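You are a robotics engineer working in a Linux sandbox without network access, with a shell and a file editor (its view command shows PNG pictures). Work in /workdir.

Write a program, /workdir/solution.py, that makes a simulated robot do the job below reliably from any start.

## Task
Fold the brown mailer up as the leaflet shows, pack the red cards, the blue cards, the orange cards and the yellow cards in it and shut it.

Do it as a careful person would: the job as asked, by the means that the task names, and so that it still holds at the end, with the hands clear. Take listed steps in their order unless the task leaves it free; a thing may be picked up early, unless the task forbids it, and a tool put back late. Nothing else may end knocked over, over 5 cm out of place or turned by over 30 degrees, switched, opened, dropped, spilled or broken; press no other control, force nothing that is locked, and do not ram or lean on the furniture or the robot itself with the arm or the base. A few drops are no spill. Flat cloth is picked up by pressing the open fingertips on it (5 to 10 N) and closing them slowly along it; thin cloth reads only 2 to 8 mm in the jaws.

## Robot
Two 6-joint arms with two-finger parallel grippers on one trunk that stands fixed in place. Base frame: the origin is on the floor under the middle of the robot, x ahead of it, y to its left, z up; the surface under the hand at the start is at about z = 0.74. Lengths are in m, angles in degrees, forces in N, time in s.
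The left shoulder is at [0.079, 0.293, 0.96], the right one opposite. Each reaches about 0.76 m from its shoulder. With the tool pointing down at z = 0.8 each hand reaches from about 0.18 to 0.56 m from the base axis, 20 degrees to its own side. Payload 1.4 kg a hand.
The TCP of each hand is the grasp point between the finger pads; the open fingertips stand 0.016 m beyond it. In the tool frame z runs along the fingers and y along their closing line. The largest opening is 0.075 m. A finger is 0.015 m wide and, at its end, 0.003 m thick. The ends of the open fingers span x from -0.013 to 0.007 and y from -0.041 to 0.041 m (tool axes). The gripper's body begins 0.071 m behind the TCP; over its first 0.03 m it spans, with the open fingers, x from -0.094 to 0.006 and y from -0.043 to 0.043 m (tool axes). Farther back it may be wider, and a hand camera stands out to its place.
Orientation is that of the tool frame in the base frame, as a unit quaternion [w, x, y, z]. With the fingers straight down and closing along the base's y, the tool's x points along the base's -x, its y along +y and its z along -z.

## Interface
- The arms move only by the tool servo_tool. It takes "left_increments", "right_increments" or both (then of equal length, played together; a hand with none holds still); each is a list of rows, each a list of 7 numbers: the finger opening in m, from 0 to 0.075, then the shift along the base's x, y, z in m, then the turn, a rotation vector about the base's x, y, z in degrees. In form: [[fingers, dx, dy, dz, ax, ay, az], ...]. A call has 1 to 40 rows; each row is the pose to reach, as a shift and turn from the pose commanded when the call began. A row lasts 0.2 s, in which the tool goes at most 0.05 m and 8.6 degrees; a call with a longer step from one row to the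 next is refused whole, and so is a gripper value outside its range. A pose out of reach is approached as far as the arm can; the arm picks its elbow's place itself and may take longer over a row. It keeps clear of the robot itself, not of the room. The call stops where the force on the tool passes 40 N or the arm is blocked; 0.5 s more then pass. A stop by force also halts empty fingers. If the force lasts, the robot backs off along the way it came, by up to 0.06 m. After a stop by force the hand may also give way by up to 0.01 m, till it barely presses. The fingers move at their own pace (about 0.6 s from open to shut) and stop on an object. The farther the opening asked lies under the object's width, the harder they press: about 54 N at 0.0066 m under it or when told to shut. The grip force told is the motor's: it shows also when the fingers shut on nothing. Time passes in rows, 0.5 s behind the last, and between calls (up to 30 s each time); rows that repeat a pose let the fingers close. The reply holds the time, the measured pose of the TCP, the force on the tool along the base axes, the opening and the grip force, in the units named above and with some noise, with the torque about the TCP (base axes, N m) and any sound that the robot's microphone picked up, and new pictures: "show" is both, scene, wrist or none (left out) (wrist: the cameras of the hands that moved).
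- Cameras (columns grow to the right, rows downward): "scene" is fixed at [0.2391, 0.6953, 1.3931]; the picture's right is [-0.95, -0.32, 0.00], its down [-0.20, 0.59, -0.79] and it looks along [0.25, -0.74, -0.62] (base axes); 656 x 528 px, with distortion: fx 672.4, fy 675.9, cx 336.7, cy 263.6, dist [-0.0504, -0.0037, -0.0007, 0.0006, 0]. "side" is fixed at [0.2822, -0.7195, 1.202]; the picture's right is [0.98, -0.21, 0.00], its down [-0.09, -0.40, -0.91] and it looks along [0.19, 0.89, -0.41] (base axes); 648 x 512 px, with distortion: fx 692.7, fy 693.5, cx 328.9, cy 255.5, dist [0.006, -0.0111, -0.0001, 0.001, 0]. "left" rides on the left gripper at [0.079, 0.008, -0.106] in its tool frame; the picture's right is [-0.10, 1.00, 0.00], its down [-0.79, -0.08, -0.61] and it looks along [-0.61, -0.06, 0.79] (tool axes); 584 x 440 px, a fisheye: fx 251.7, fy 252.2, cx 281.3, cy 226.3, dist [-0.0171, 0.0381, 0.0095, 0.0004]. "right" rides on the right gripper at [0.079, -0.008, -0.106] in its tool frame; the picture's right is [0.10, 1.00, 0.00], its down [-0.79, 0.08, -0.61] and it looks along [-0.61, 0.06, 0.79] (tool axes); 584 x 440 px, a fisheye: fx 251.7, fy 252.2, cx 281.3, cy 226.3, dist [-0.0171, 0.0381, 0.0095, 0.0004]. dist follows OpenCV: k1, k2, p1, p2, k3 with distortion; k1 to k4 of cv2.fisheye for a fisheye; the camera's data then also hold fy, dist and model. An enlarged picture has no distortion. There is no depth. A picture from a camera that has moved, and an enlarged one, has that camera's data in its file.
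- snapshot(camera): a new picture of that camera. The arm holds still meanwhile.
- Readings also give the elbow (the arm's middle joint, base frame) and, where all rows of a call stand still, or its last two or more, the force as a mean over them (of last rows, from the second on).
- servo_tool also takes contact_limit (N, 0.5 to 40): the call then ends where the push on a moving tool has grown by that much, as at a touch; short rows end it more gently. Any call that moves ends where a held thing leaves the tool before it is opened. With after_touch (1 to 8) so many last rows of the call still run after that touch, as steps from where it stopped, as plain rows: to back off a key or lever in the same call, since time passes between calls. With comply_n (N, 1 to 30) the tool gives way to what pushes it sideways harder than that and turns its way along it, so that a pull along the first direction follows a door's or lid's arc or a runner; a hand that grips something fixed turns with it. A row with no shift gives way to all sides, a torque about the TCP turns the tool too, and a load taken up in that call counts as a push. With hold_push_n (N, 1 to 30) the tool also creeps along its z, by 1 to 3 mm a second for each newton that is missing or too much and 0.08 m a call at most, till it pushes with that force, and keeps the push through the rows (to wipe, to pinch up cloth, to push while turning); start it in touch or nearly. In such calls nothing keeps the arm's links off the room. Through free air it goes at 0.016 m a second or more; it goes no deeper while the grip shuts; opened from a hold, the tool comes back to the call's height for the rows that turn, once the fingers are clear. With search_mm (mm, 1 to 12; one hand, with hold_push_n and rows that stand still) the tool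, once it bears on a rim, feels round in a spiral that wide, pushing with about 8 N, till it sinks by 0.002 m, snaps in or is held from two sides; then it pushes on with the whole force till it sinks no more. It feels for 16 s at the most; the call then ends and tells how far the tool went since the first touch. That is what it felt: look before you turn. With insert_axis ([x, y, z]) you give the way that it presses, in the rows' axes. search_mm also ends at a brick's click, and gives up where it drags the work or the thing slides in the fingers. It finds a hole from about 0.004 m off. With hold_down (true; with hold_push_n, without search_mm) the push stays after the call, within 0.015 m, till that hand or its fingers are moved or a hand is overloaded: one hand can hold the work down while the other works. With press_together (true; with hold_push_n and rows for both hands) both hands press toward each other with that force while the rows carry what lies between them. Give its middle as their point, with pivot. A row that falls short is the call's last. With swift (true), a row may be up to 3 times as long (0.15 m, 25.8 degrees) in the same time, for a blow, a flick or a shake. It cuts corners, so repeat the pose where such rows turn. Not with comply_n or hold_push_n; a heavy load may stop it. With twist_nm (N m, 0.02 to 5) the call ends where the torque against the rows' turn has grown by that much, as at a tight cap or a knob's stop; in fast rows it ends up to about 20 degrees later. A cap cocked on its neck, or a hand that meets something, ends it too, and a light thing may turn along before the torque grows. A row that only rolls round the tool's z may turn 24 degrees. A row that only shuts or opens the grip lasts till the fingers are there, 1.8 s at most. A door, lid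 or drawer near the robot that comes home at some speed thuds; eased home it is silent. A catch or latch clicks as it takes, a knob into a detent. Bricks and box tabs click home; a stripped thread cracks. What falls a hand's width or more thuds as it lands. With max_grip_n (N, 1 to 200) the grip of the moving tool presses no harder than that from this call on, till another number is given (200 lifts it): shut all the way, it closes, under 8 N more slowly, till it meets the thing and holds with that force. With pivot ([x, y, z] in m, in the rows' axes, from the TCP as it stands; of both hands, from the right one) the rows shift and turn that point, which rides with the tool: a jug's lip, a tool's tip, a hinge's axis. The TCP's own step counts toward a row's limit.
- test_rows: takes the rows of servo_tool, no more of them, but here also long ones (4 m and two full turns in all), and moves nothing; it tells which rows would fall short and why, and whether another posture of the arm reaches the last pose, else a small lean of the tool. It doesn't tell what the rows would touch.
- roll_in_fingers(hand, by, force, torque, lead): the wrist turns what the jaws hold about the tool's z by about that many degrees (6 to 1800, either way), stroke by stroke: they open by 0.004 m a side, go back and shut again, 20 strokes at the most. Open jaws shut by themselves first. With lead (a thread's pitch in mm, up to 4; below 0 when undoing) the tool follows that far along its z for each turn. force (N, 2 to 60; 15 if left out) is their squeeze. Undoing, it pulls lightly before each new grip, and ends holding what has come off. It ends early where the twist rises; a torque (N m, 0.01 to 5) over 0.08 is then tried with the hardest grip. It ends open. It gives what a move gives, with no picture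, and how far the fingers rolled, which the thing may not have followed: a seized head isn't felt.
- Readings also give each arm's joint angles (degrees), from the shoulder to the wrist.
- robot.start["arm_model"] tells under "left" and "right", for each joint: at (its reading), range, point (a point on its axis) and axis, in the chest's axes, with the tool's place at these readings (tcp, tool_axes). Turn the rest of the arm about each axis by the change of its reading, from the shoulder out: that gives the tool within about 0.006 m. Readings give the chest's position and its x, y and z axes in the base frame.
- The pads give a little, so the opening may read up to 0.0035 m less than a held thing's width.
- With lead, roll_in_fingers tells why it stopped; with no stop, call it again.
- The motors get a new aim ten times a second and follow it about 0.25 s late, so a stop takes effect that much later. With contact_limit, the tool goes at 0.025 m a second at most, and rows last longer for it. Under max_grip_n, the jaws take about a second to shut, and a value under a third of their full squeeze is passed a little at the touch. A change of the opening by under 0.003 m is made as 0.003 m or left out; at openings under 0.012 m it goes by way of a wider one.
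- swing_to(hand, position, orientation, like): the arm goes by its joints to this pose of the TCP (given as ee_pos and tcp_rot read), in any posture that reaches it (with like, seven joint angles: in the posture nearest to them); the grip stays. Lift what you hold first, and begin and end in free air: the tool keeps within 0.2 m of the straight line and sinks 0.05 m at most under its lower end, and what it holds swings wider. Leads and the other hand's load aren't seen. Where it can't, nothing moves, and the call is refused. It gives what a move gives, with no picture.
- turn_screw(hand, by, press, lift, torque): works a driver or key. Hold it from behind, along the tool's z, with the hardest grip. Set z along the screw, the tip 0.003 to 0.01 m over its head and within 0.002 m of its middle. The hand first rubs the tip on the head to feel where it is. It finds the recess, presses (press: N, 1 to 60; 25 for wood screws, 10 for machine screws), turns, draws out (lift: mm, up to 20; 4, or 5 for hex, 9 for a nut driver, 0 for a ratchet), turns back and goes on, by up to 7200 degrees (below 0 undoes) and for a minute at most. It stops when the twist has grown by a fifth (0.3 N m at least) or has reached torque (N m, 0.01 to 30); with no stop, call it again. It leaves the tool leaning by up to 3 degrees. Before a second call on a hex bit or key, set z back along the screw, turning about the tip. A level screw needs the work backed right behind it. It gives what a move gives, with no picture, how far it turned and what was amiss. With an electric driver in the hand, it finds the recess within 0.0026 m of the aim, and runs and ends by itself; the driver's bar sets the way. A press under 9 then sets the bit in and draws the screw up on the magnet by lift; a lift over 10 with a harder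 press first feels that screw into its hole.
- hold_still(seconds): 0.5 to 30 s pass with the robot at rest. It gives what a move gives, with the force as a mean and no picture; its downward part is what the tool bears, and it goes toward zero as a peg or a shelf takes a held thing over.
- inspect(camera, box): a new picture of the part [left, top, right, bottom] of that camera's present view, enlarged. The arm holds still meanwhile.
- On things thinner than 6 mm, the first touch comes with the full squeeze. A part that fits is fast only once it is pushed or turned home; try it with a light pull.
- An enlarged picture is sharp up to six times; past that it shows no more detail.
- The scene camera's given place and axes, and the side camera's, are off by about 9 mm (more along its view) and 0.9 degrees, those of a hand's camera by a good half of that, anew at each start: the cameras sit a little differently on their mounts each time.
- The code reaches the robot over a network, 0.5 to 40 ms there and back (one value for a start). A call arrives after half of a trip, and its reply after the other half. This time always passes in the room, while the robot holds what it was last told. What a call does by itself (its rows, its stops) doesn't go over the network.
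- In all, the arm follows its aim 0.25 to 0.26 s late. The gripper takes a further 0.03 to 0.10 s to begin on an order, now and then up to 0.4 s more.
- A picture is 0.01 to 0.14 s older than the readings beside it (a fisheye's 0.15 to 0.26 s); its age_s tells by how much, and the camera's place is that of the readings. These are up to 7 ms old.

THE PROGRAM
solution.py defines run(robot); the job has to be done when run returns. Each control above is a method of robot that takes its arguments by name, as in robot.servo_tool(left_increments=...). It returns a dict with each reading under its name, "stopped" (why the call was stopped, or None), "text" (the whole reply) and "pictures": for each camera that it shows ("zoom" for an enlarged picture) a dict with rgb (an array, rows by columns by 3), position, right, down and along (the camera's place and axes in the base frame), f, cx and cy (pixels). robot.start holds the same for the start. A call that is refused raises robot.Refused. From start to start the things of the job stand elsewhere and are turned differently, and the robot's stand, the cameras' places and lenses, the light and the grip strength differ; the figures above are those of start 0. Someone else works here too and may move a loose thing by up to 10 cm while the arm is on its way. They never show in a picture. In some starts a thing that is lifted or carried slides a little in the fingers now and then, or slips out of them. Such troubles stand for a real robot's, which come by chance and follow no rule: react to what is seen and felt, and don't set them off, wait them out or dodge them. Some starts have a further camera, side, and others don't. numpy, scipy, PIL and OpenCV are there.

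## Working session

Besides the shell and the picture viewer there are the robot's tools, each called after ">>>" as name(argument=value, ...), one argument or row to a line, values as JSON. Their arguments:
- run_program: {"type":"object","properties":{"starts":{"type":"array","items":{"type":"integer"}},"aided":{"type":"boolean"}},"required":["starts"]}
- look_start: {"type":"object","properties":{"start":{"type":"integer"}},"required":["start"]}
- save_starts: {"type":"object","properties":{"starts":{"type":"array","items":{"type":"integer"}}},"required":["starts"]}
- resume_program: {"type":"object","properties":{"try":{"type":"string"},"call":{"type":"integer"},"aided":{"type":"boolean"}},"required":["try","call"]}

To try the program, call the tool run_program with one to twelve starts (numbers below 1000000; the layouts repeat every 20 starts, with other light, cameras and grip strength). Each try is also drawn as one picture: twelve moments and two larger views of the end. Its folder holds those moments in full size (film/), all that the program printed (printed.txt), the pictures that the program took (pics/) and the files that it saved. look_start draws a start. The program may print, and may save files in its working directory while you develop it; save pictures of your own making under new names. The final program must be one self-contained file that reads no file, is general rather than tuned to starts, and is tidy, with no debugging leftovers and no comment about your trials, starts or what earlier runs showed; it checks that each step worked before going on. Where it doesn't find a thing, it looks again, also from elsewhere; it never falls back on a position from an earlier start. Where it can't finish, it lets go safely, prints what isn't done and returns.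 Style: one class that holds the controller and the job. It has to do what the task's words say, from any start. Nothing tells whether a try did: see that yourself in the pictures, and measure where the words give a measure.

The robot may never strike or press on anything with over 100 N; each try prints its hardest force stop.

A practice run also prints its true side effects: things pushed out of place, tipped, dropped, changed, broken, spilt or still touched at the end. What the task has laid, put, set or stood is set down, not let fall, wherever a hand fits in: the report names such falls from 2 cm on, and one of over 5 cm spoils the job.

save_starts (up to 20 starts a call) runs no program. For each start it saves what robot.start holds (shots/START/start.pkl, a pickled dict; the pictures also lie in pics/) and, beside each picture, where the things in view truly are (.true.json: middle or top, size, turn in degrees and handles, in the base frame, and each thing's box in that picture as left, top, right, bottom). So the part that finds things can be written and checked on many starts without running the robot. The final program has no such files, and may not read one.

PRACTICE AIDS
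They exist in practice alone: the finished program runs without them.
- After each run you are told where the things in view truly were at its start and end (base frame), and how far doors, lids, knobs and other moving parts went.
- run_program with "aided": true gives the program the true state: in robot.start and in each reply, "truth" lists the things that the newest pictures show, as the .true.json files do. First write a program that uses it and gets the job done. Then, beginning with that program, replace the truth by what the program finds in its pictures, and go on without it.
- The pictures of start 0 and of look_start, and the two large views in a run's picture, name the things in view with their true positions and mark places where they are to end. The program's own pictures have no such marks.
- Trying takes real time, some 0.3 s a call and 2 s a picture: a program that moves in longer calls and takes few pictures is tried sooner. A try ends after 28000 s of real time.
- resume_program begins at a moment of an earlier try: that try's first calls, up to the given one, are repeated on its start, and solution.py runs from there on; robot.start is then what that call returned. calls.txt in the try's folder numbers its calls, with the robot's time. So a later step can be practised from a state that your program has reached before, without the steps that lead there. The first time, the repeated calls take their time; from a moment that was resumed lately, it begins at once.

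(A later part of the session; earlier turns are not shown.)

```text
truly, parts that move: brown mailer right inner wall turns from 90 (shut) to 0 (open) degrees: 0 at the start, -0.1 to 109.9 on the way, 85.8 at the end; brown mailer right wall top turns from 90 (shut) to 0 (open) degrees: 0 at the start, 0 to 97.8 on the way, 93.5 at the end; brown mailer right outer wall turns from 90 (shut) to 0 (open) degrees: 0 at the start, -0.1 to 90 on the way, 89.5 at the end; brown mailer right back ear turns from 90 (shut) to 0 (open) degrees: 0 at the start, -5.9 to 151.9 on the way, 89.6 at the end; brown mailer right front ear turns from 90 (shut) to 0 (open) degrees: -0 at the start, -16.5 to 164.1 on the way, 89.6 at the end; brown mailer right lid wing turns from 90 (shut) to 0 (open) degrees: 0 at the start, 0 to 157.2 on the way, 93.1 at the end; brown mailer back wall turns from 90 (shut) to 0 (open) degrees: -0 at the start, -0 to 137.6 on the way, 90.7 at the end; brown mailer left inner wall turns from 90 (shut) to 0 (open) degrees: 0 at the start, 0 to 109.5 on the way, 88 at the end
END call 751 t 1492

start 266: the program ran to its end; ended at 1415 s after 706 calls; force stops 1, the hardest at 40 N; side effects: none; picture: runs/124_start266/film.png
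truly, at the start (base frame, m): brown mailer middle [0.275, 0.029, 0.741], turned -93.0 degrees; red cards middle [0.435, 0.255, 0.749], turned -2.0 degrees; brown mailer inside top [0.279, 0.029, 0.743], turned -93.0 degrees; blue cards middle [0.39, -0.21, 0.749], turned 102.0 degrees; orange cards middle [0.548, 0.232, 0.749], turned -80.0 degrees; yellow cards middle [0.532, -0.204, 0.749], turned 90.0 degrees; brown mailer right wall top middle [0.266, -0.125, 0.741], turned to 0.0 degrees (shut 90.0, open 0.0); brown mailer right inner wall middle [0.265, -0.157, 0.741], turned to 0.0 degrees (shut 90.0, open 0.0); brown mailer right outer wall middle [0.268, -0.093, 0.741], turned to 0.0 degrees (shut 90.0, open 0.0); brown mailer right back ear middle [0.36, -0.094, 0.741], turned to 0.0 degrees (shut 90.0, open 0.0); brown mailer right front ear middle [0.177, -0.084, 0.741], turned to -0.0 degrees (shut 90.0, open 0.0); brown mailer right lid wing middle [0.455, -0.084, 0.741], turned to 0.0 degrees (shut 90.0, open 0.0); brown mailer back wall middle [0.368, 0.024, 0.741], turned to -0.0 degrees (shut 90.0, open 0.0); pink ticket roll middle [0.256, -0.308, 0.755], turned -40.0 degrees; pink ticket roll middle [0.322, -0.338, 0.755], turned 10.0 degrees; pink ticket roll middle [0.184, -0.31, 0.755], turned -90.0 degrees
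truly, at the end (base frame, m): brown mailer middle [0.401, 0.059, 0.741], turned -111.0 degrees; red cards middle [0.442, 0.08, 0.752], turned -21.0 degrees; brown mailer inside top [0.405, 0.057, 0.743], turned -111.0 degrees; blue cards middle [0.42, 0.016, 0.752], turned 159.0 degrees; orange cards middle [0.39, 0.104, 0.752], turned 159.0 degrees; yellow cards middle [0.365, 0.038, 0.752], turned 160.0 degrees; brown mailer right wall top middle [0.369, -0.026, 0.799], turned to 93.5 degrees (shut 90.0, open 0.0); brown mailer left wall top middle [0.433, 0.143, 0.799], turned to 91.3 degrees (shut 90.0, open 0.0); brown mailer right back ear middle [0.402, -0.038, 0.769], turned to 89.6 degrees (shut 90.0, open 0.0); brown mailer right outer wall middle [0.368, -0.029, 0.771], turned to 89.5 degrees (shut 90.0, open 0.0); brown mailer right lid wing middle [0.373, -0.016, 0.776], turned to 94.3 degrees (shut 90.0, open 0.0); brown mailer right inner wall middle [0.371, -0.022, 0.771], turned to 85.7 degrees (shut 90.0, open 0.0); brown mailer left outer wall middle [0.434, 0.146, 0.771], turned to 89.5 degrees (shut 90.0, open 0.0); brown mailer left lid wing middle [0.43, 0.136, 0.776], turned to 90.0 degrees (shut 90.0, open 0.0); brown mailer left inner wall middle [0.432, 0.14, 0.771], turned to 88.0 degrees (shut 90.0, open 0.0); brown mailer left back ear middle [0.466, 0.131, 0.769], turned to 89.6 degrees (shut 90.0, open 0.0)
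truly, parts that move: brown mailer right wall top turns from 90 (shut) to 0 (open) degrees: 0 at the start, 0 to 98 on the way, 93.5 at the end; brown mailer right inner wall turns from 90 (shut) to 0 (open) degrees: 0 at the start, 0 to 110.1 on the way, 85.7 at the end; brown mailer right outer wall turns from 90 (shut) to 0 (open) degrees: 0 at the start, -0.1 to 90 on the way, 89.5 at the end; brown mailer right back ear turns from 90 (shut) to 0 (open) degrees: 0 at the start, -6.4 to 154.3 on the way, 89.6 at the end; brown mailer right front ear turns from 90 (shut) to 0 (open) degrees: -0 at the start, -23.1 to 156.1 on the way, 89.5 at the end; brown mailer right lid wing turns from 90 (shut) to 0 (open) degrees: 0 at the start, 0 to 158.2 on the way, 94.3 at the end; brown mailer back wall turns from 90 (shut) to 0 (open) degrees: -0 at the start, -0 to 137.8 on the way, 90.8 at the end; brown mailer left inner wall turns from 90 (shut) to 0 (open) degrees: 0 at the start, 0 to 108.2 on the way, 88 at the end
END call 706 t 1415

start 267: the program ran to its end; ended at 1409 s after 704 calls; force stops 0; side effects: none; picture: runs/124_start267/film.png
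truly, at the start (base frame, m): brown mailer middle [0.251, -0.001, 0.741], turned -96.0 degrees; red cards middle [0.397, 0.191, 0.749], turned 131.0 degrees; brown mailer inside top [0.255, -0.002, 0.743], turned -96.0 degrees; blue cards middle [0.539, -0.239, 0.749], turned 11.0 degrees; orange cards middle [0.536, 0.184, 0.749], turned -150.0 degrees; yellow cards middle [0.403, -0.216, 0.749], turned -94.0 degrees; brown mailer right back ear middle [0.331, -0.128, 0.741], turned to 0.0 degrees (shut 90.0, open 0.0); brown mailer right wall top middle [0.236, -0.156, 0.741], turned to 0.0 degrees (shut 90.0, open 0.0); brown mailer right outer wall middle [0.239, -0.123, 0.741], turned to 0.0 degrees (shut 90.0, open 0.0); brown mailer right inner wall middle [0.233, -0.187, 0.741], turned to 0.0 degrees (shut 90.0, open 0.0); brown mailer right lid wing middle [0.426, -0.123, 0.741], turned to 0.0 degrees (shut 90.0, open 0.0); brown mailer right front ear middle [0.148, -0.11, 0.741], turned to -0.0 degrees (shut 90.0, open 0.0); brown mailer back wall middle [0.344, -0.011, 0.741], turned to -0.0 degrees (shut 90.0, open 0.0); pink ticket roll middle [0.256, -0.358, 0.755], turned -40.0 degrees; brown mailer lid middle [0.435, -0.019, 0.741], turned to -0.0 degrees (shut 90.0, open 0.0); pink ticket roll middle [0.184, -0.36, 0.755], turned -90.0 degrees
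truly, at the end (base frame, m): brown mailer middle [0.396, 0.005, 0.741], turned -109.0 degrees; red cards middle [0.438, 0.026, 0.752], turned -20.0 degrees; brown mailer inside top [0.4, 0.004, 0.743], turned -109.0 degrees; blue cards middle [0.415, -0.038, 0.752], turned -19.0 degrees; orange cards middle [0.381, 0.049, 0.752], turned 161.0 degrees; yellow cards middle [0.36, -0.016, 0.752], turned -19.0 degrees; brown mailer right wall top middle [0.366, -0.08, 0.799], turned to 92.6 degrees (shut 90.0, open 0.0); brown mailer left wall top middle [0.426, 0.09, 0.799], turned to 90.9 degrees (shut 90.0, open 0.0); brown mailer right back ear middle [0.399, -0.092, 0.769], turned to 89.6 degrees (shut 90.0, open 0.0); brown mailer right outer wall middle [0.365, -0.083, 0.771], turned to 89.5 degrees (shut 90.0, open 0.0); brown mailer right lid wing middle [0.369, -0.071, 0.776], turned to 93.6 degrees (shut 90.0, open 0.0); brown mailer right inner wall middle [0.367, -0.077, 0.771], turned to 86.7 degrees (shut 90.0, open 0.0); brown mailer left outer wall middle [0.427, 0.093, 0.771], turned to 89.5 degrees (shut 90.0, open 0.0); brown mailer left lid wing middle [0.423, 0.082, 0.776], turned to 89.8 degrees (shut 90.0, open 0.0); brown mailer left inner wall middle [0.425, 0.086, 0.771], turned to 88.4 degrees (shut 90.0, open 0.0); brown mailer left back ear middle [0.459, 0.078, 0.769], turned to 89.6 degrees (shut 90.0, open 0.0)
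truly, parts that move: brown mailer right back ear turns from 90 (shut) to 0 (open) degrees: 0 at the start, -4.8 to 150.7 on the way, 89.6 at the end; brown mailer right wall top turns from 90 (shut) to 0 (open) degrees: 0 at the start, 0 to 93.5 on the way, 92.6 at the end; brown mailer right outer wall turns from 90 (shut) to 0 (open) degrees: 0 at the start, -0.1 to 90 on the way, 89.5 at the end; brown mailer right inner wall turns from 90 (shut) to 0 (open) degrees: 0 at the start, -0.1 to 110.1 on the way, 86.7 at the end; brown mailer right lid wing turns from 90 (shut) to 0 (open) degrees: 0 at the start, 0 to 157 on the way, 93.6 at the end; brown mailer right front ear turns from 90 (shut) to 0 (open) degrees: -0 at the start, -15 to 156.2 on the way, 89.6 at the end; brown mailer back wall turns from 90 (shut) to 0 (open) degrees: -0 at the start, -0.1 to 137 on the way, 90.9 at the end; brown mailer lid turns from 90 (shut) to 0 (open) degrees: -0 at the start, -124.5 to 91.3 on the way, 91.3 at the end
END call 704 t 1409

start 268: the program ran to its end; ended at 1386 s after 679 calls; force stops 0; side effects: none; picture: runs/124_start268/film.png
truly, at the start (base frame, m): brown mailer middle [0.303, 0.028, 0.741], turned -94.0 degrees; red cards middle [0.372, 0.279, 0.749], turned 81.0 degrees; brown mailer inside top [0.307, 0.028, 0.743], turned -94.0 degrees; blue cards middle [0.43, -0.209, 0.749], turned -3.0 degrees; orange cards middle [0.527, 0.233, 0.749], turned 88.0 degrees; yellow cards middle [0.503, -0.177, 0.749], turned -23.0 degrees; brown mailer right outer wall middle [0.294, -0.094, 0.741], turned to 0.0 degrees (shut 90.0, open 0.0); brown mailer left outer wall middle [0.313, 0.15, 0.741], turned to 0.0 degrees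 (shut 90.0, open 0.0); brown mailer right wall top middle [0.291, -0.126, 0.741], turned to 0.0 degrees (shut 90.0, open 0.0); brown mailer left wall top middle [0.316, 0.182, 0.741], turned to 0.0 degrees (shut 90.0, open 0.0); brown mailer right back ear middle [0.386, -0.097, 0.741], turned to 0.0 degrees (shut 90.0, open 0.0); brown mailer right inner wall middle [0.289, -0.158, 0.741], turned to 0.0 degrees (shut 90.0, open 0.0); brown mailer left inner wall middle [0.318, 0.214, 0.741], turned to 0.0 degrees (shut 90.0, open 0.0); brown mailer left front ear middle [0.221, 0.153, 0.741], turned to -0.0 degrees (shut 90.0, open 0.0); brown mailer right front ear middle [0.203, -0.083, 0.741], turned to -0.0 degrees (shut 90.0, open 0.0); brown mailer left back ear middle [0.404, 0.139, 0.741], turned to 0.0 degrees (shut 90.0, open 0.0)
truly, at the end (base frame, m): brown mailer middle [0.388, 0.064, 0.741], turned -112.0 degrees; red cards middle [0.432, 0.085, 0.752], turned -22.0 degrees; brown mailer inside top [0.392, 0.062, 0.743], turned -112.0 degrees; blue cards middle [0.407, 0.02, 0.752], turned -21.0 degrees; orange cards middle [0.377, 0.109, 0.752], turned -22.0 degrees; yellow cards middle [0.347, 0.043, 0.752], turned -22.0 degrees; brown mailer right wall top middle [0.355, -0.02, 0.799], turned to 93.4 degrees (shut 90.0, open 0.0); brown mailer left wall top middle [0.422, 0.147, 0.799], turned to 92.3 degrees (shut 90.0, open 0.0); brown mailer left front ear middle [0.389, 0.161, 0.77], turned to 89.6 degrees (shut 90.0, open 0.0); brown mailer right back ear middle [0.387, -0.033, 0.769], turned to 89.6 degrees (shut 90.0, open 0.0); brown mailer right outer wall middle [0.353, -0.023, 0.771], turned to 89.5 degrees (shut 90.0, open 0.0);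 brown mailer right lid wing middle [0.358, -0.01, 0.776], turned to 96.5 degrees (shut 90.0, open 0.0); brown mailer right inner wall middle [0.356, -0.016, 0.771], turned to 85.9 degrees (shut 90.0, open 0.0); brown mailer left outer wall middle [0.424, 0.15, 0.771], turned to 89.5 degrees (shut 90.0, open 0.0); brown mailer left lid wing middle [0.419, 0.14, 0.776], turned to 89.7 degrees (shut 90.0, open 0.0); brown mailer left inner wall middle [0.421, 0.144, 0.771], turned to 86.9 degrees (shut 90.0, open 0.0)
truly, parts that move: brown mailer right outer wall turns from 90 (shut) to 0 (open) degrees: 0 at the start, -0.1 to 90 on the way, 89.5 at the end; brown mailer left outer wall turns from 90 (shut) to 0 (open) degrees: 0 at the start, -0.1 to 90.4 on the way, 89.5 at the end; brown mailer right wall top turns from 90 (shut) to 0 (open) degrees: 0 at the start, 0 to 95 on the way, 93.4 at the end; brown mailer left wall top turns from 90 (shut) to 0 (open) degrees: 0 at the start, 0 to 98.2 on the way, 92.3 at the end; brown mailer right back ear turns from 90 (shut) to 0 (open) degrees: 0 at the start, -7.9 to 152.5 on the way, 89.6 at the end; brown mailer right inner wall turns from 90 (shut) to 0 (open) degrees: 0 at the start, 0 to 110.2 on the way, 85.9 at the end; brown mailer left inner wall turns from 90 (shut) to 0 (open) degrees: 0 at the start, -0.1 to 99.5 on the way, 86.9 at the end; brown mailer left front ear turns from 90 (shut) to 0 (open) degrees: -0 at the start, -17.8 to 151.2 on the way, 89.6 at the end
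END call 679 t 1386

start 269: the program ran to its end; ended at 1544 s after 782 calls; force stops 0; side effects: none; picture: runs/124_start269/film.png
truly, at the start (base frame, m): brown mailer middle [0.263, -0.031, 0.741], turned -76.0 degrees; red cards middle [0.623, 0.177, 0.749], turned -34.0 degrees; brown mailer inside top [0.267, -0.03, 0.743], turned -76.0 degrees; blue cards middle [0.399, -0.23, 0.749], turned 0.0 degrees; orange cards middle [0.44, 0.196, 0.749], turned -88.0 degrees; yellow cards middle [0.471, -0.219, 0.749], turned -176.0 degrees; brown mailer right wall top middle [0.301, -0.181, 0.741], turned to 0.0 degrees (shut 90.0, open 0.0); brown mailer right inner wall middle [0.309, -0.212, 0.741], turned to 0.0 degrees (shut 90.0, open 0.0); brown mailer right outer wall middle [0.293, -0.15, 0.741], turned to 0.0 degrees (shut 90.0, open 0.0); brown mailer right back ear middle [0.381, -0.124, 0.741], turned to 0.0 degrees (shut 90.0, open 0.0); brown mailer right front ear middle [0.203, -0.168, 0.741], turned to -0.0 degrees (shut 90.0, open 0.0); brown mailer right lid wing middle [0.469, -0.086, 0.741], turned to 0.0 degrees (shut 90.0, open 0.0); brown mailer back wall middle [0.354, -0.008, 0.741], turned to -0.0 degrees (shut 90.0, open 0.0); pink ticket roll middle [0.256, -0.358, 0.755], turned -40.0 degrees; pink ticket roll middle [0.322, -0.388, 0.755], turned 10.0 degrees; brown mailer front wall middle [0.174, -0.054, 0.741], turned to 0.0 degrees (shut 90.0, open 0.0)
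truly, at the end (base frame, m): brown mailer middle [0.389, 0.011, 0.741], turned -113.0 degrees; red cards middle [0.434, 0.03, 0.752], turned 157.0 degrees; brown mailer inside top [0.393, 0.009, 0.743], turned -113.0 degrees; blue cards middle [0.407, -0.034, 0.752], turned -23.0 degrees; orange cards middle [0.38, 0.053, 0.752], turned 157.0 degrees; yellow cards middle [0.351, -0.009, 0.752], turned 157.0 degrees; brown mailer right wall top middle [0.354, -0.072, 0.799], turned to 93.4 degrees (shut 90.0, open 0.0); brown mailer left wall top middle [0.425, 0.094, 0.799], turned to 92.3 degrees (shut 90.0, open 0.0); brown mailer right back ear middle [0.386, -0.086, 0.769], turned to 89.6 degrees (shut 90.0, open 0.0); brown mailer left front ear middle [0.392, 0.107, 0.77], turned to 89.6 degrees (shut 90.0, open 0.0); brown mailer right outer wall middle [0.353, -0.076, 0.771], turned to 89.5 degrees (shut 90.0, open 0.0); brown mailer right lid wing middle [0.358, -0.063, 0.776], turned to 96.5 degrees (shut 90.0, open 0.0); brown mailer right inner wall middle [0.356, -0.069, 0.771], turned to 85.9 degrees (shut 90.0, open 0.0); brown mailer left outer wall middle [0.426, 0.097, 0.771], turned to 89.5 degrees (shut 90.0, open 0.0); brown mailer left lid wing middle [0.421, 0.086, 0.776], turned to 90.3 degrees (shut 90.0, open 0.0); brown mailer left inner wall middle [0.423, 0.09, 0.771], turned to 87.0 degrees (shut 90.0, open 0.0)
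truly, parts that move: brown mailer right wall top turns from 90 (shut) to 0 (open) degrees: 0 at the start, 0 to 95.8 on the way, 93.4 at the end; brown mailer right inner wall turns from 90 (shut) to 0 (open) degrees: 0 at the start, 0 to 110 on the way, 85.9 at the end; brown mailer right outer wall turns from 90 (shut) to 0 (open) degrees: 0 at the start, -0.1 to 89.9 on the way, 89.5 at the end; brown mailer right back ear turns from 90 (shut) to 0 (open) degrees: 0 at the start, -6.9 to 153.7 on the way, 89.6 at the end; brown mailer right front ear turns from 90 (shut) to 0 (open) degrees: -0 at the start, -11.4 to 154.1 on the way, 89.6 at the end; brown mailer right lid wing turns from 90 (shut) to 0 (open) degrees: 0 at the start, 0 to 162 on the way, 96.5 at the end; brown mailer back wall turns from 90 (shut) to 0 (open) degrees: -0 at the start, -0 to 138 on the way, 90.8 at the end; brown mailer front wall turns from 90 (shut) to 0 (open) degrees: 0 at the start, 0 to 140.2 on the way, 89.4 at the end
END call 782 t 1544

start 270: the program ran to its end; ended at 1439 s after 698 calls; force stops 1, the hardest at 40 N; side effects: none; picture: runs/124_start270/film.png
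truly, at the start (base frame, m): brown mailer middle [0.265, 0.074, 0.741], turned -88.0 degrees; red cards middle [0.388, 0.308, 0.749], turned -22.0 degrees; brown mailer inside top [0.269, 0.075, 0.743], turned -88.0 degrees; blue cards middle [0.381, -0.149, 0.749], turned -12.0 degrees; orange cards middle [0.5, 0.298, 0.749], turned 39.0 degrees; yellow cards middle [0.553, -0.08, 0.749], turned -168.0 degrees; brown mailer right wall top middle [0.271, -0.08, 0.741], turned to 0.0 degrees (shut 90.0, open 0.0); brown mailer right outer wall middle [0.27, -0.048, 0.741], turned to 0.0 degrees (shut 90.0, open 0.0); brown mailer right back ear middle [0.361, -0.041, 0.741], turned to 0.0 degrees (shut 90.0, open 0.0); brown mailer right inner wall middle [0.272, -0.112, 0.741], turned to 0.0 degrees (shut 90.0, open 0.0); brown mailer right front ear middle [0.178, -0.047, 0.741], turned to -0.0 degrees (shut 90.0, open 0.0); brown mailer right lid wing middle [0.455, -0.022, 0.741], turned to 0.0 degrees (shut 90.0, open 0.0); brown mailer back wall middle [0.359, 0.078, 0.741], turned to -0.0 degrees (shut 90.0, open 0.0); pink ticket roll middle [0.256, -0.258, 0.755], turned -40.0 degrees; brown mailer left outer wall middle [0.261, 0.197, 0.741], turned to 0.0 degrees (shut 90.0, open 0.0); brown mailer left wall top middle [0.26, 0.229, 0.741], turned to 0.0 degrees (shut 90.0, open 0.0)
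truly, at the end (base frame, m): brown mailer middle [0.394, 0.076, 0.741], turned -112.0 degrees; red cards middle [0.436, 0.094, 0.752], turned 158.0 degrees; brown mailer inside top [0.397, 0.074, 0.743], turned -112.0 degrees; blue cards middle [0.413, 0.03, 0.752], turned -22.0 degrees; orange cards middle [0.383, 0.12, 0.752], turned -21.0 degrees; yellow cards middle [0.358, 0.055, 0.752], turned -19.0 degrees; brown mailer left wall top middle [0.427, 0.159, 0.799], turned to 90.9 degrees (shut 90.0, open 0.0); brown mailer right wall top middle [0.36, -0.008, 0.799], turned to 93.4 degrees (shut 90.0, open 0.0); brown mailer left front ear middle [0.394, 0.172, 0.77], turned to 89.6 degrees (shut 90.0, open 0.0); brown mailer right back ear middle [0.392, -0.021, 0.769], turned to 89.6 degrees (shut 90.0, open 0.0); brown mailer left lid wing middle [0.424, 0.152, 0.776], turned to 89.3 degrees (shut 90.0, open 0.0); brown mailer left outer wall middle [0.429, 0.162, 0.771], turned to 89.5 degrees (shut 90.0, open 0.0); brown mailer right outer wall middle [0.359, -0.011, 0.771], turned to 89.5 degrees (shut 90.0, open 0.0); brown mailer left inner wall middle [0.426, 0.156, 0.771], turned to 88.4 degrees (shut 90.0, open 0.0); brown mailer right lid wing middle [0.363, 0.001, 0.776], turned to 94.6 degrees (shut 90.0, open 0.0); brown mailer right inner wall middle [0.361, -0.005, 0.771], turned to 85.8 degrees (shut 90.0, open 0.0)
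truly, parts that move: brown mailer right wall top turns from 90 (shut) to 0 (open) degrees: 0 at the start, 0 to 97.7 on the way, 93.4 at the end; brown mailer right outer wall turns from 90 (shut) to 0 (open) degrees: 0 at the start, -0.1 to 90 on the way, 89.5 at the end; brown mailer right back ear turns from 90 (shut) to 0 (open) degrees: 0 at the start, -8.4 to 152.6 on the way, 89.6 at the end; brown mailer right inner wall turns from 90 (shut) to 0 (open) degrees: 0 at the start, 0 to 110.5 on the way, 85.8 at the end; brown mailer right front ear turns from 90 (shut) to 0 (open) degrees: -0 at the start, -18.2 to 157.3 on the way, 89.6 at the end; brown mailer right lid wing turns from 90 (shut) to 0 (open) degrees: 0 at the start, 0 to 159 on the way, 94.6 at the end; brown mailer back wall turns from 90 (shut) to 0 (open) degrees: -0 at the start, -0 to 138.8 on the way, 90.7 at the end; brown mailer left outer wall turns from 90 (shut) to 0 (open) degrees: 0 at the start, -0.1 to 90.4 on the way, 89.5 at the end
END call 698 t 1439

start 273: the program ran to its end; ended at 1537 s after 767 calls; force stops 1, the hardest at 40 N; side effects: none; picture: runs/124_start273/film.png
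truly, at the start (base frame, m): brown mailer middle [0.257, 0.038, 0.741], turned -88.0 degrees; red cards middle [0.448, 0.262, 0.749], turned 26.0 degrees; brown mailer inside top [0.261, 0.039, 0.743], turned -88.0 degrees; blue cards middle [0.54, -0.14, 0.749], turned -15.0 degrees; orange cards middle [0.552, 0.206, 0.749], turned 173.0 degrees; yellow cards middle [0.422, -0.175, 0.749], turned 21.0 degrees; brown mailer left back ear middle [0.344, 0.16, 0.741], turned to 0.0 degrees (shut 90.0, open 0.0); brown mailer left lid wing middle [0.439, 0.149, 0.741], turned to 0.0 degrees (shut 90.0, open 0.0); brown mailer left inner wall middle [0.25, 0.225, 0.741], turned to 0.0 degrees (shut 90.0, open 0.0); brown mailer left wall top middle [0.251, 0.193, 0.741], turned to 0.0 degrees (shut 90.0, open 0.0); brown mailer left outer wall middle [0.252, 0.161, 0.741], turned to 0.0 degrees (shut 90.0, open 0.0); pink ticket roll middle [0.26, -0.382, 0.755], turned -15.0 degrees; pink ticket roll middle [0.188, -0.383, 0.755], turned -65.0 degrees; pink ticket roll middle [0.322, -0.338, 0.755], turned 10.0 degrees; brown mailer back wall middle [0.35, 0.042, 0.741], turned to -0.0 degrees (shut 90.0, open 0.0); pink ticket roll middle [0.256, -0.308, 0.755], turned -40.0 degrees
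truly, at the end (base frame, m): brown mailer middle [0.399, 0.062, 0.741], turned -112.0 degrees; red cards middle [0.443, 0.083, 0.752], turned -22.0 degrees; brown mailer inside top [0.402, 0.061, 0.743], turned -112.0 degrees; blue cards middle [0.418, 0.02, 0.752], turned -22.0 degrees; orange cards middle [0.389, 0.106, 0.752], turned 158.0 degrees; yellow cards middle [0.366, 0.042, 0.752], turned -21.0 degrees; brown mailer right wall top middle [0.365, -0.021, 0.799], turned to 93.5 degrees (shut 90.0, open 0.0); brown mailer left wall top middle [0.433, 0.146, 0.799], turned to 91.2 degrees (shut 90.0, open 0.0); brown mailer right back ear middle [0.397, -0.034, 0.769], turned to 89.6 degrees (shut 90.0, open 0.0); brown mailer left front ear middle [0.4, 0.159, 0.77], turned to 89.6 degrees (shut 90.0, open 0.0); brown mailer right outer wall middle [0.363, -0.024, 0.771], turned to 89.5 degrees (shut 90.0, open 0.0); brown mailer right lid wing middle [0.368, -0.012, 0.776], turned to 94.0 degrees (shut 90.0, open 0.0); brown mailer right inner wall middle [0.366, -0.018, 0.771], turned to 85.8 degrees (shut 90.0, open 0.0); brown mailer left outer wall middle [0.434, 0.149, 0.771], turned to 89.5 degrees (shut 90.0, open 0.0); brown mailer left lid wing middle [0.429, 0.138, 0.776], turned to 90.0 degrees (shut 90.0, open 0.0); brown mailer left inner wall middle [0.431, 0.142, 0.771], turned to 88.1 degrees (shut 90.0, open 0.0)
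truly, parts that move: brown mailer left back ear turns from 90 (shut) to 0 (open) degrees: 0 at the start, -8.4 to 149.9 on the way, 89.6 at the end; brown mailer left lid wing turns from 90 (shut) to 0 (open) degrees: 0 at the start, 0 to 157.9 on the way, 90 at the end; brown mailer left inner wall turns from 90 (shut) to 0 (open) degrees: 0 at the start, -0.1 to 102.7 on the way, 88.1 at the end; brown mailer left wall top turns from 90 (shut) to 0 (open) degrees: 0 at the start, -1 to 98 on the way, 91.2 at the end; brown mailer left outer wall turns from 90 (shut) to 0 (open) degrees: 0 at the start, -0.1 to 90.4 on the way, 89.5 at the end; brown mailer back wall turns from 90 (shut) to 0 (open) degrees: -0 at the start, -0.1 to 138.8 on the way, 91 at the end; brown mailer right inner wall turns from 90 (shut) to 0 (open) degrees: 0 at the start, -0.1 to 110 on the way, 85.8 at the end; brown mailer right wall top turns from 90 (shut) to 0 (open) degrees: 0 at the start, 0 to 97.5 on the way, 93.5 at the end
END call 767 t 1537

start 275: the program ran to its end; ended at 1414 s after 700 calls; force stops 0; side effects: none; picture: runs/124_start275/film.png
truly, at the start (base frame, m): brown mailer middle [0.242, 0.133, 0.741], turned -92.0 degrees; red cards middle [0.399, 0.29, 0.749], turned 0.0 degrees; brown mailer inside top [0.246, 0.133, 0.743], turned -92.0 degrees; blue cards middle [0.432, -0.102, 0.749], turned 28.0 degrees; orange cards middle [0.512, 0.303, 0.749], turned 155.0 degrees; yellow cards middle [0.576, -0.145, 0.749], turned -7.0 degrees; brown mailer left back ear middle [0.338, 0.248, 0.741], turned to 0.0 degrees (shut 90.0, open 0.0); brown mailer left outer wall middle [0.247, 0.256, 0.741], turned to 0.0 degrees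 (shut 90.0, open 0.0); brown mailer left wall top middle [0.248, 0.288, 0.741], turned to 0.0 degrees (shut 90.0, open 0.0); brown mailer left inner wall middle [0.249, 0.32, 0.741], turned to 0.0 degrees (shut 90.0, open 0.0); brown mailer back wall middle [0.335, 0.13, 0.741], turned to -0.0 degrees (shut 90.0, open 0.0); brown mailer left lid wing middle [0.432, 0.23, 0.741], turned to 0.0 degrees (shut 90.0, open 0.0); pink ticket roll middle [0.26, -0.332, 0.755], turned -15.0 degrees; pink ticket roll middle [0.322, -0.288, 0.755], turned 10.0 degrees; brown mailer lid middle [0.427, 0.127, 0.741], turned to -0.0 degrees (shut 90.0, open 0.0); brown mailer left front ear middle [0.155, 0.255, 0.741], turned to -0.0 degrees (shut 90.0, open 0.0)
truly, at the end (base frame, m): brown mailer middle [0.389, 0.078, 0.741], turned -112.0 degrees; red cards middle [0.436, 0.098, 0.752], turned -21.0 degrees; brown mailer inside top [0.392, 0.076, 0.743], turned -112.0 degrees; blue cards middle [0.408, 0.036, 0.752], turned -21.0 degrees; orange cards middle [0.378, 0.12, 0.752], turned -22.0 degrees; yellow cards middle [0.351, 0.054, 0.752], turned -22.0 degrees; brown mailer right wall top middle [0.355, -0.006, 0.799], turned to 93.5 degrees (shut 90.0, open 0.0); brown mailer left wall top middle [0.422, 0.162, 0.799], turned to 92.2 degrees (shut 90.0, open 0.0); brown mailer left front ear middle [0.389, 0.175, 0.77], turned to 89.6 degrees (shut 90.0, open 0.0); brown mailer right back ear middle [0.388, -0.019, 0.769], turned to 89.6 degrees (shut 90.0, open 0.0); brown mailer right outer wall middle [0.354, -0.009, 0.771], turned to 89.5 degrees (shut 90.0, open 0.0); brown mailer right lid wing middle [0.359, 0.003, 0.776], turned to 94.8 degrees (shut 90.0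, open 0.0); brown mailer right inner wall middle [0.357, -0.003, 0.771], turned to 85.8 degrees (shut 90.0, open 0.0); brown mailer left lid wing middle [0.418, 0.154, 0.776], turned to 89.8 degrees (shut 90.0, open 0.0); brown mailer left outer wall middle [0.423, 0.165, 0.771], turned to 89.5 degrees (shut 90.0, open 0.0); brown mailer left inner wall middle [0.42, 0.158, 0.771], turned to 87.1 degrees (shut 90.0, open 0.0)
truly, parts that move: brown mailer left back ear turns from 90 (shut) to 0 (open) degrees: 0 at the start, -10.8 to 150.8 on the way, 89.6 at the end; brown mailer left outer wall turns from 90 (shut) to 0 (open) degrees: 0 at the start, -0.1 to 90.4 on the way, 89.5 at the end; brown mailer left wall top turns from 90 (shut) to 0 (open) degrees: 0 at the start, 0 to 98.3 on the way, 92.2 at the end; brown mailer left inner wall turns from 90 (shut) to 0 (open) degrees: 0 at the start, 0 to 106.4 on the way, 87.1 at the end; brown mailer back wall turns from 90 (shut) to 0 (open) degrees: -0 at the start, -0 to 139.9 on the way, 91 at the end; brown mailer left lid wing turns from 90 (shut) to 0 (open) degrees: 0 at the start, 0 to 157.7 on the way, 89.8 at the end; brown mailer lid turns from 90 (shut) to 0 (open) degrees: -0 at the start, -127 to 91.1 on the way, 91.1 at the end; brown mailer left front ear turns from 90 (shut) to 0 (open) degrees: -0 at the start, -20.8 to 151.8 on the way, 89.6 at the end
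END call 700 t 1414

start 276: the program ran to its end; ended at 1445 s after 723 calls; force stops 0; side effects: none; picture: runs/124_start276/film.png
truly, at the start (base frame, m): brown mailer middle [0.299, -0.017, 0.741], turned -74.0 degrees; red cards middle [0.415, 0.184, 0.749], turned 104.0 degrees; brown mailer inside top [0.303, -0.015, 0.743], turned -74.0 degrees; blue cards middle [0.43, -0.307, 0.749], turned -112.0 degrees; orange cards middle [0.685, 0.132, 0.749], turned 140.0 degrees; yellow cards middle [0.593, -0.16, 0.749], turned 129.0 degrees; brown mailer right inner wall middle [0.351, -0.196, 0.741], turned to 0.0 degrees (shut 90.0, open 0.0); brown mailer right wall top middle [0.342, -0.165, 0.741], turned to 0.0 degrees (shut 90.0, open 0.0); brown mailer right outer wall middle [0.333, -0.134, 0.741], turned to 0.0 degrees (shut 90.0, open 0.0); brown mailer right front ear middle [0.244, -0.156, 0.741], turned to -0.0 degrees (shut 90.0, open 0.0); brown mailer right back ear middle [0.42, -0.105, 0.741], turned to 0.0 degrees (shut 90.0, open 0.0); brown mailer left wall top middle [0.256, 0.132, 0.741], turned to 0.0 degrees (shut 90.0, open 0.0); brown mailer left outer wall middle [0.265, 0.101, 0.741], turned to 0.0 degrees (shut 90.0, open 0.0); brown mailer left back ear middle [0.355, 0.123, 0.741], turned to 0.0 degrees (shut 90.0, open 0.0); brown mailer left inner wall middle [0.248, 0.163, 0.741], turned to 0.0 degrees (shut 90.0, open 0.0); brown mailer left front ear middle [0.178, 0.072, 0.741], turned to -0.0 degrees (shut 90.0, open 0.0)
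truly, at the end (base frame, m): brown mailer middle [0.398, -0.037, 0.741], turned -111.0 degrees; red cards middle [0.441, -0.014, 0.752], turned -20.0 degrees; brown mailer inside top [0.402, -0.039, 0.743], turned -111.0 degrees; blue cards middle [0.418, -0.078, 0.752], turned -20.0 degrees; orange cards middle [0.386, 0.008, 0.752], turned -20.0 degrees; yellow cards middle [0.361, -0.057, 0.752], turned 160.0 degrees; brown mailer right wall top middle [0.366, -0.122, 0.799], turned to 93.5 degrees (shut 90.0, open 0.0); brown mailer left wall top middle [0.43, 0.047, 0.799], turned to 91.7 degrees (shut 90.0, open 0.0); brown mailer left front ear middle [0.396, 0.06, 0.77], turned to 89.6 degrees (shut 90.0, open 0.0); brown mailer right back ear middle [0.399, -0.134, 0.769], turned to 89.6 degrees (shut 90.0, open 0.0); brown mailer right outer wall middle [0.365, -0.125, 0.771], turned to 89.5 degrees (shut 90.0, open 0.0); brown mailer right lid wing middle [0.37, -0.112, 0.776], turned to 96.3 degrees (shut 90.0, open 0.0); brown mailer right inner wall middle [0.367, -0.118, 0.771], turned to 85.8 degrees (shut 90.0, open 0.0); brown mailer left outer wall middle [0.431, 0.05, 0.771], turned to 89.5 degrees (shut 90.0, open 0.0); brown mailer left lid wing middle [0.426, 0.04, 0.776], turned to 89.7 degrees (shut 90.0, open 0.0); brown mailer left inner wall middle [0.428, 0.044, 0.771], turned to 87.6 degrees (shut 90.0, open 0.0)
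truly, parts that move: brown mailer right inner wall turns from 90 (shut) to 0 (open) degrees: 0 at the start, 0 to 109.5 on the way, 85.8 at the end; brown mailer right wall top turns from 90 (shut) to 0 (open) degrees: 0 at the start, 0 to 98.1 on the way, 93.5 at the end; brown mailer right outer wall turns from 90 (shut) to 0 (open) degrees: 0 at the start, -0.1 to 90 on the way, 89.5 at the end; brown mailer right front ear turns from 90 (shut) to 0 (open) degrees: -0 at the start, -27.9 to 154.2 on the way, 89.6 at the end; brown mailer right back ear turns from 90 (shut) to 0 (open) degrees: 0 at the start, -5.7 to 153.5 on the way, 89.6 at the end; brown mailer left wall top turns from 90 (shut) to 0 (open) degrees: 0 at the start, -0.1 to 98.3 on the way, 91.7 at the end; brown mailer left outer wall turns from 90 (shut) to 0 (open) degrees: 0 at the start, -0.1 to 90.4 on the way, 89.5 at the end; brown mailer left back ear turns from 90 (shut) to 0 (open) degrees: 0 at the start, -5.7 to 149.2 on the way, 89.6 at the end
END call 723 t 1445

start 278: the program ran to its end; ended at 1487 s after 729 calls; force stops 0; side effects: none; picture: runs/124_start278/film.png
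truly, at the start (base frame, m): brown mailer middle [0.359, -0.143, 0.741], turned -91.0 degrees; red cards middle [0.512, 0.086, 0.749], turned 16.0 degrees; brown mailer inside top [0.363, -0.143, 0.743], turned -91.0 degrees; blue cards middle [0.488, -0.334, 0.749], turned -45.0 degrees; orange cards middle [0.655, 0.003, 0.749], turned 72.0 degrees; yellow cards middle [0.632, -0.323, 0.749], turned 176.0 degrees; brown mailer right outer wall middle [0.358, -0.266, 0.741], turned to 0.0 degrees (shut 90.0, open 0.0); brown mailer right wall top middle [0.358, -0.298, 0.741], turned to 0.0 degrees (shut 90.0, open 0.0); brown mailer right inner wall middle [0.357, -0.33, 0.741], turned to 0.0 degrees (shut 90.0, open 0.0); brown mailer right back ear middle [0.45, -0.263, 0.741], turned to 0.0 degrees (shut 90.0, open 0.0); brown mailer right front ear middle [0.266, -0.261, 0.741], turned to -0.0 degrees (shut 90.0, open 0.0); brown mailer back wall middle [0.452, -0.144, 0.741], turned to -0.0 degrees (shut 90.0, open 0.0); brown mailer front wall middle [0.266, -0.142, 0.741], turned to 0.0 degrees (shut 90.0, open 0.0); brown mailer right lid wing middle [0.544, -0.248, 0.741], turned to 0.0 degrees (shut 90.0, open 0.0); pink ticket roll middle [0.356, -0.458, 0.755], turned -40.0 degrees; brown mailer lid middle [0.543, -0.145, 0.741], turned to -0.0 degrees (shut 90.0, open 0.0)
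truly, at the end (base frame, m): brown mailer middle [0.41, -0.047, 0.741], turned -110.0 degrees; red cards middle [0.452, -0.021, 0.752], turned -23.0 degrees; brown mailer inside top [0.414, -0.048, 0.743], turned -110.0 degrees; blue cards middle [0.43, -0.087, 0.752], turned -20.0 degrees; orange cards middle [0.396, -0.001, 0.752], turned -20.0 degrees; yellow cards middle [0.374, -0.068, 0.752], turned 160.0 degrees; brown mailer right wall top middle [0.379, -0.131, 0.799], turned to 91.1 degrees (shut 90.0, open 0.0); brown mailer left wall top middle [0.441, 0.038, 0.799], turned to 91.3 degrees (shut 90.0, open 0.0); brown mailer right back ear middle [0.412, -0.143, 0.769], turned to 89.6 degrees (shut 90.0, open 0.0); brown mailer left front ear middle [0.408, 0.05, 0.77], turned to 89.6 degrees (shut 90.0, open 0.0); brown mailer right outer wall middle [0.377, -0.134, 0.771], turned to 89.5 degrees (shut 90.0, open 0.0); brown mailer right lid wing middle [0.382, -0.122, 0.776], turned to 93.7 degrees (shut 90.0, open 0.0); brown mailer right inner wall middle [0.38, -0.128, 0.771], turned to 88.2 degrees (shut 90.0, open 0.0); brown mailer left outer wall middle [0.442, 0.041, 0.771], turned to 89.5 degrees (shut 90.0, open 0.0); brown mailer left lid wing middle [0.438, 0.03, 0.776], turned to 89.6 degrees (shut 90.0, open 0.0); brown mailer left inner wall middle [0.44, 0.034, 0.771], turned to 88.0 degrees (shut 90.0, open 0.0)
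truly, parts that move: brown mailer right outer wall turns from 90 (shut) to 0 (open) degrees: 0 at the start, -0.1 to 90 on the way, 89.5 at the end; brown mailer right wall top turns from 90 (shut) to 0 (open) degrees: 0 at the start, 0 to 96.9 on the way, 91.1 at the end; brown mailer right inner wall turns from 90 (shut) to 0 (open) degrees: 0 at the start, -0.1 to 110.2 on the way, 88.2 at the end; brown mailer right back ear turns from 90 (shut) to 0 (open) degrees: 0 at the start, -4.7 to 154.5 on the way, 89.6 at the end; brown mailer right front ear turns from 90 (shut) to 0 (open) degrees: -0 at the start, -9.1 to 154.5 on the way, 89.6 at the end; brown mailer back wall turns from 90 (shut) to 0 (open) degrees: -0 at the start, -0 to 137 on the way, 90.8 at the end; brown mailer front wall turns from 90 (shut) to 0 (open) degrees: 0 at the start, 0 to 139.1 on the way, 89.4 at the end; brown mailer right lid wing turns from 90 (shut) to 0 (open) degrees: 0 at the start, 0 to 157.5 on the way, 93.7 at the end
END call 729 t 1487
```

```bash
cd /workdir && ls && ls src && wc -l src/* && python3 tmp/sm.py 124 2>&1 | cut -c1-220 | head -60
```

```text
__pycache__
b.sh
dev
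full.sh
mk.sh
pics
runs
shots
solution.py
src
start0
strip.py
tmp
00_head.py
05_vision.py
08_class.py
10_arm.py
20_look.py
25_pack.py
30_fold.py
90_dev.py
cfg.json
x1.txt
   184 src/00_head.py
   285 src/05_vision.py
     8 src/08_class.py
   218 src/10_arm.py
   158 src/20_look.py
   335 src/25_pack.py
   662 src/30_fold.py
   162 src/90_dev.py
     1 src/cfg.json
    10 src/x1.txt
  2023 total
260: <still 61.5> <calibration [12, 12] 5.6> . |cal=58| shift:o Po . shift:r Pr . drag:y . shift:y Py . shift:b Pb .. settle(2.5,5.8) wL10 wL100 |wing=209| flap71 wR10 wR95 |lid=282| back75 front11 front21 front87 iL13 s
262: <still 69.0> <calibration [12, 12] 6.0> . |cal=58| shift:b Pb . shift:r Pr .. wL10 wL99 |wing=161| flap70 wR11 wR93 |lid=229| . back73 front12 front21 front85 iL15 iR14 |walls=335| feL91 beL92 feR93 beR95 |ears=456|
263: <still 87.5> <calibration [12, 11] 5.1> . |cal=58| shift:o Po settle(3.4,7.1) . shift:r Pr . shift:b Pb op0.0 <WARN lay flat blue [ 340.4 -305.7  749. ] [ 0.  0. 10.] #110> <WARN moved blue [ 408. -281.] [ 340. -305
266: <still 74.8> <calibration [12, 12] 6.5> . |cal=58| shift:r Pr . shift:b Pb . shift:o Po settle(2.8,5.5) .. wL10 wL100 |wing=174| flap69 wR11 wR92 |lid=249| back73 STOP#272(left 40 N ) back73 front15 front25 front79 
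267: <still 65.9> <calibration [12, 12] 8.0> . |cal=58| shift:r <WARN moved red [402. 178.] [458. 165.] #61> Pr(MOVED 56 -13) . shift:y Py .. wL11 wL98 |wing=162| flap68 wR11 wR91 |lid=237| back73 front15 front23 front84
268: <still 62.3> <calibration [12, 12] 6.7> . |cal=58| shift:o Po . shift:r Pr .. wL11 wL100 |wing=148| flap71 . wR11 wR94 |lid=229| back74 front15 front25 front82 iL12 settle(3.1,5.0) iR15 |walls=329| feL91 beL92 feR91
269: <still 75.6> <calibration [12, 12] 5.6> . |cal=58| shift:y Py . shift:o Po . shift:b Pb .. wL11 wL101 |wing=173| flap67 wR10 wR95 |lid=249| back74 front12 front21 front82 iL14 iR14 |walls=349| feL92 beL94 feR92 beR9
270: <still 85.3> <calibration [12, 11] 6.9> . |cal=58| shift:y Py settle(9.2,7.8) settle(7.8,13.0) settle(13.0,7.0) settle(7.0,10.4) . shift:b Pb . shift:r Pr . wL12 wL99 |wing=161| flap68 wR11 wR93 |lid=232| back75 fro
273: <still 66.5> <calibration [12, 12] 6.7> . |cal=58| shift:o Po . shift:r Pr . shift:y Py settle(3.7,5.4) .. wL11 wL98 |wing=173| flap67 wR11 wR92 |lid=246| back74 front13 front23 front82 STOP#321(left 40 N ) front82 
275: <still 63.7> <calibration [10, 11] 7.0> . |cal=58| shift:b Pb . shift:r Pr settle(4.1,4.6) .. wL12 wL95 |wing=162| flap72 wR10 wR96 |lid=235| back74 front11 front21 front84 iL13 iR13 |walls=332| feL92 beL91 feR92 be
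276: <still 41.6> <calibration [12, 12] 6.6> . |cal=58| shift:y Py . shift:b Pb . shift:r Pr .. wL11 wL98 |wing=172| flap73 wR10 wR94 |lid=248| back73 front15 settle(3.4,5.5) settle(5.5,5.3) front24 front89 iL12 iR15 |wa
278: <still 82.0> <calibration [12, 12] 6.4> . |cal=58| drag:o . shift:r <WARN moved red [503.  78.] [526.  45.] #75> Pr(MOVED 23 -33) settle(8.3,8.0) settle(8.0,9.0) settle(9.0,6.5) <WARN moved red [648. 112.] [674. 108
```

```bash
cd /workdir && for s in 263 266 270 273; do echo == $s; grep -n -i -E "STOPS|FORCE" runs/124_start$s/log.txt | cut -c1-260 | head; done
```

```text
== 263
62:NOTE 288 ['stopped in row 4 (right hand): the force on the tool passed its limit at 40 N (the readings are from after the stop); the commanded pose is now the measured one']
63:STOPS 288 servo_tool ['stops so far: 1, the hardest at 40 N'] stopped in row 4 (right hand): the force on the tool passed its limit at 40 N (the readings are from after the stop); the commanded pose is now the measured one
64:STOPPED stopped in row 4 (right hand): the force on the tool passed its limit at 40 N (the readings are from after the stop); the commanded pose is now the measured one
== 266
59:NOTE 272 ['stopped in row 3 (left hand): the force on the tool passed its limit at 40 N (the readings are from after the stop); the commanded pose is now the measured one']
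60:STOPS 272 servo_tool ['stops so far: 1, the hardest at 40 N'] stopped in row 3 (left hand): the force on the tool passed its limit at 40 N (the readings are from after the stop); the commanded pose is now the measured one
61:STOPPED stopped in row 3 (left hand): the force on the tool passed its limit at 40 N (the readings are from after the stop); the commanded pose is now the measured one
== 270
75:NOTE 342 ['stopped in row 3 (right hand): the force on the tool passed its limit at 40 N (the readings are from after the stop); the commanded pose is now the measured one']
76:STOPS 342 servo_tool ['stops so far: 1, the hardest at 40 N'] stopped in row 3 (right hand): the force on the tool passed its limit at 40 N (the readings are from after the stop); the commanded pose is now the measured one
77:STOPPED stopped in row 3 (right hand): the force on the tool passed its limit at 40 N (the readings are from after the stop); the commanded pose is now the measured one
== 273
59:NOTE 321 ['stopped in row 21 (left hand): the force on the tool passed its limit at 40 N (the readings are from after the stop); the commanded pose is now the measured one']
60:STOPS 321 servo_tool ['stops so far: 1, the hardest at 40 N'] stopped in row 21 (left hand): the force on the tool passed its limit at 40 N (the readings are from after the stop); the commanded pose is now the measured one
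61:STOPPED stopped in row 21 (left hand): the force on the tool passed its limit at 40 N (the readings are from after the stop); the commanded pose is now the measured one
```

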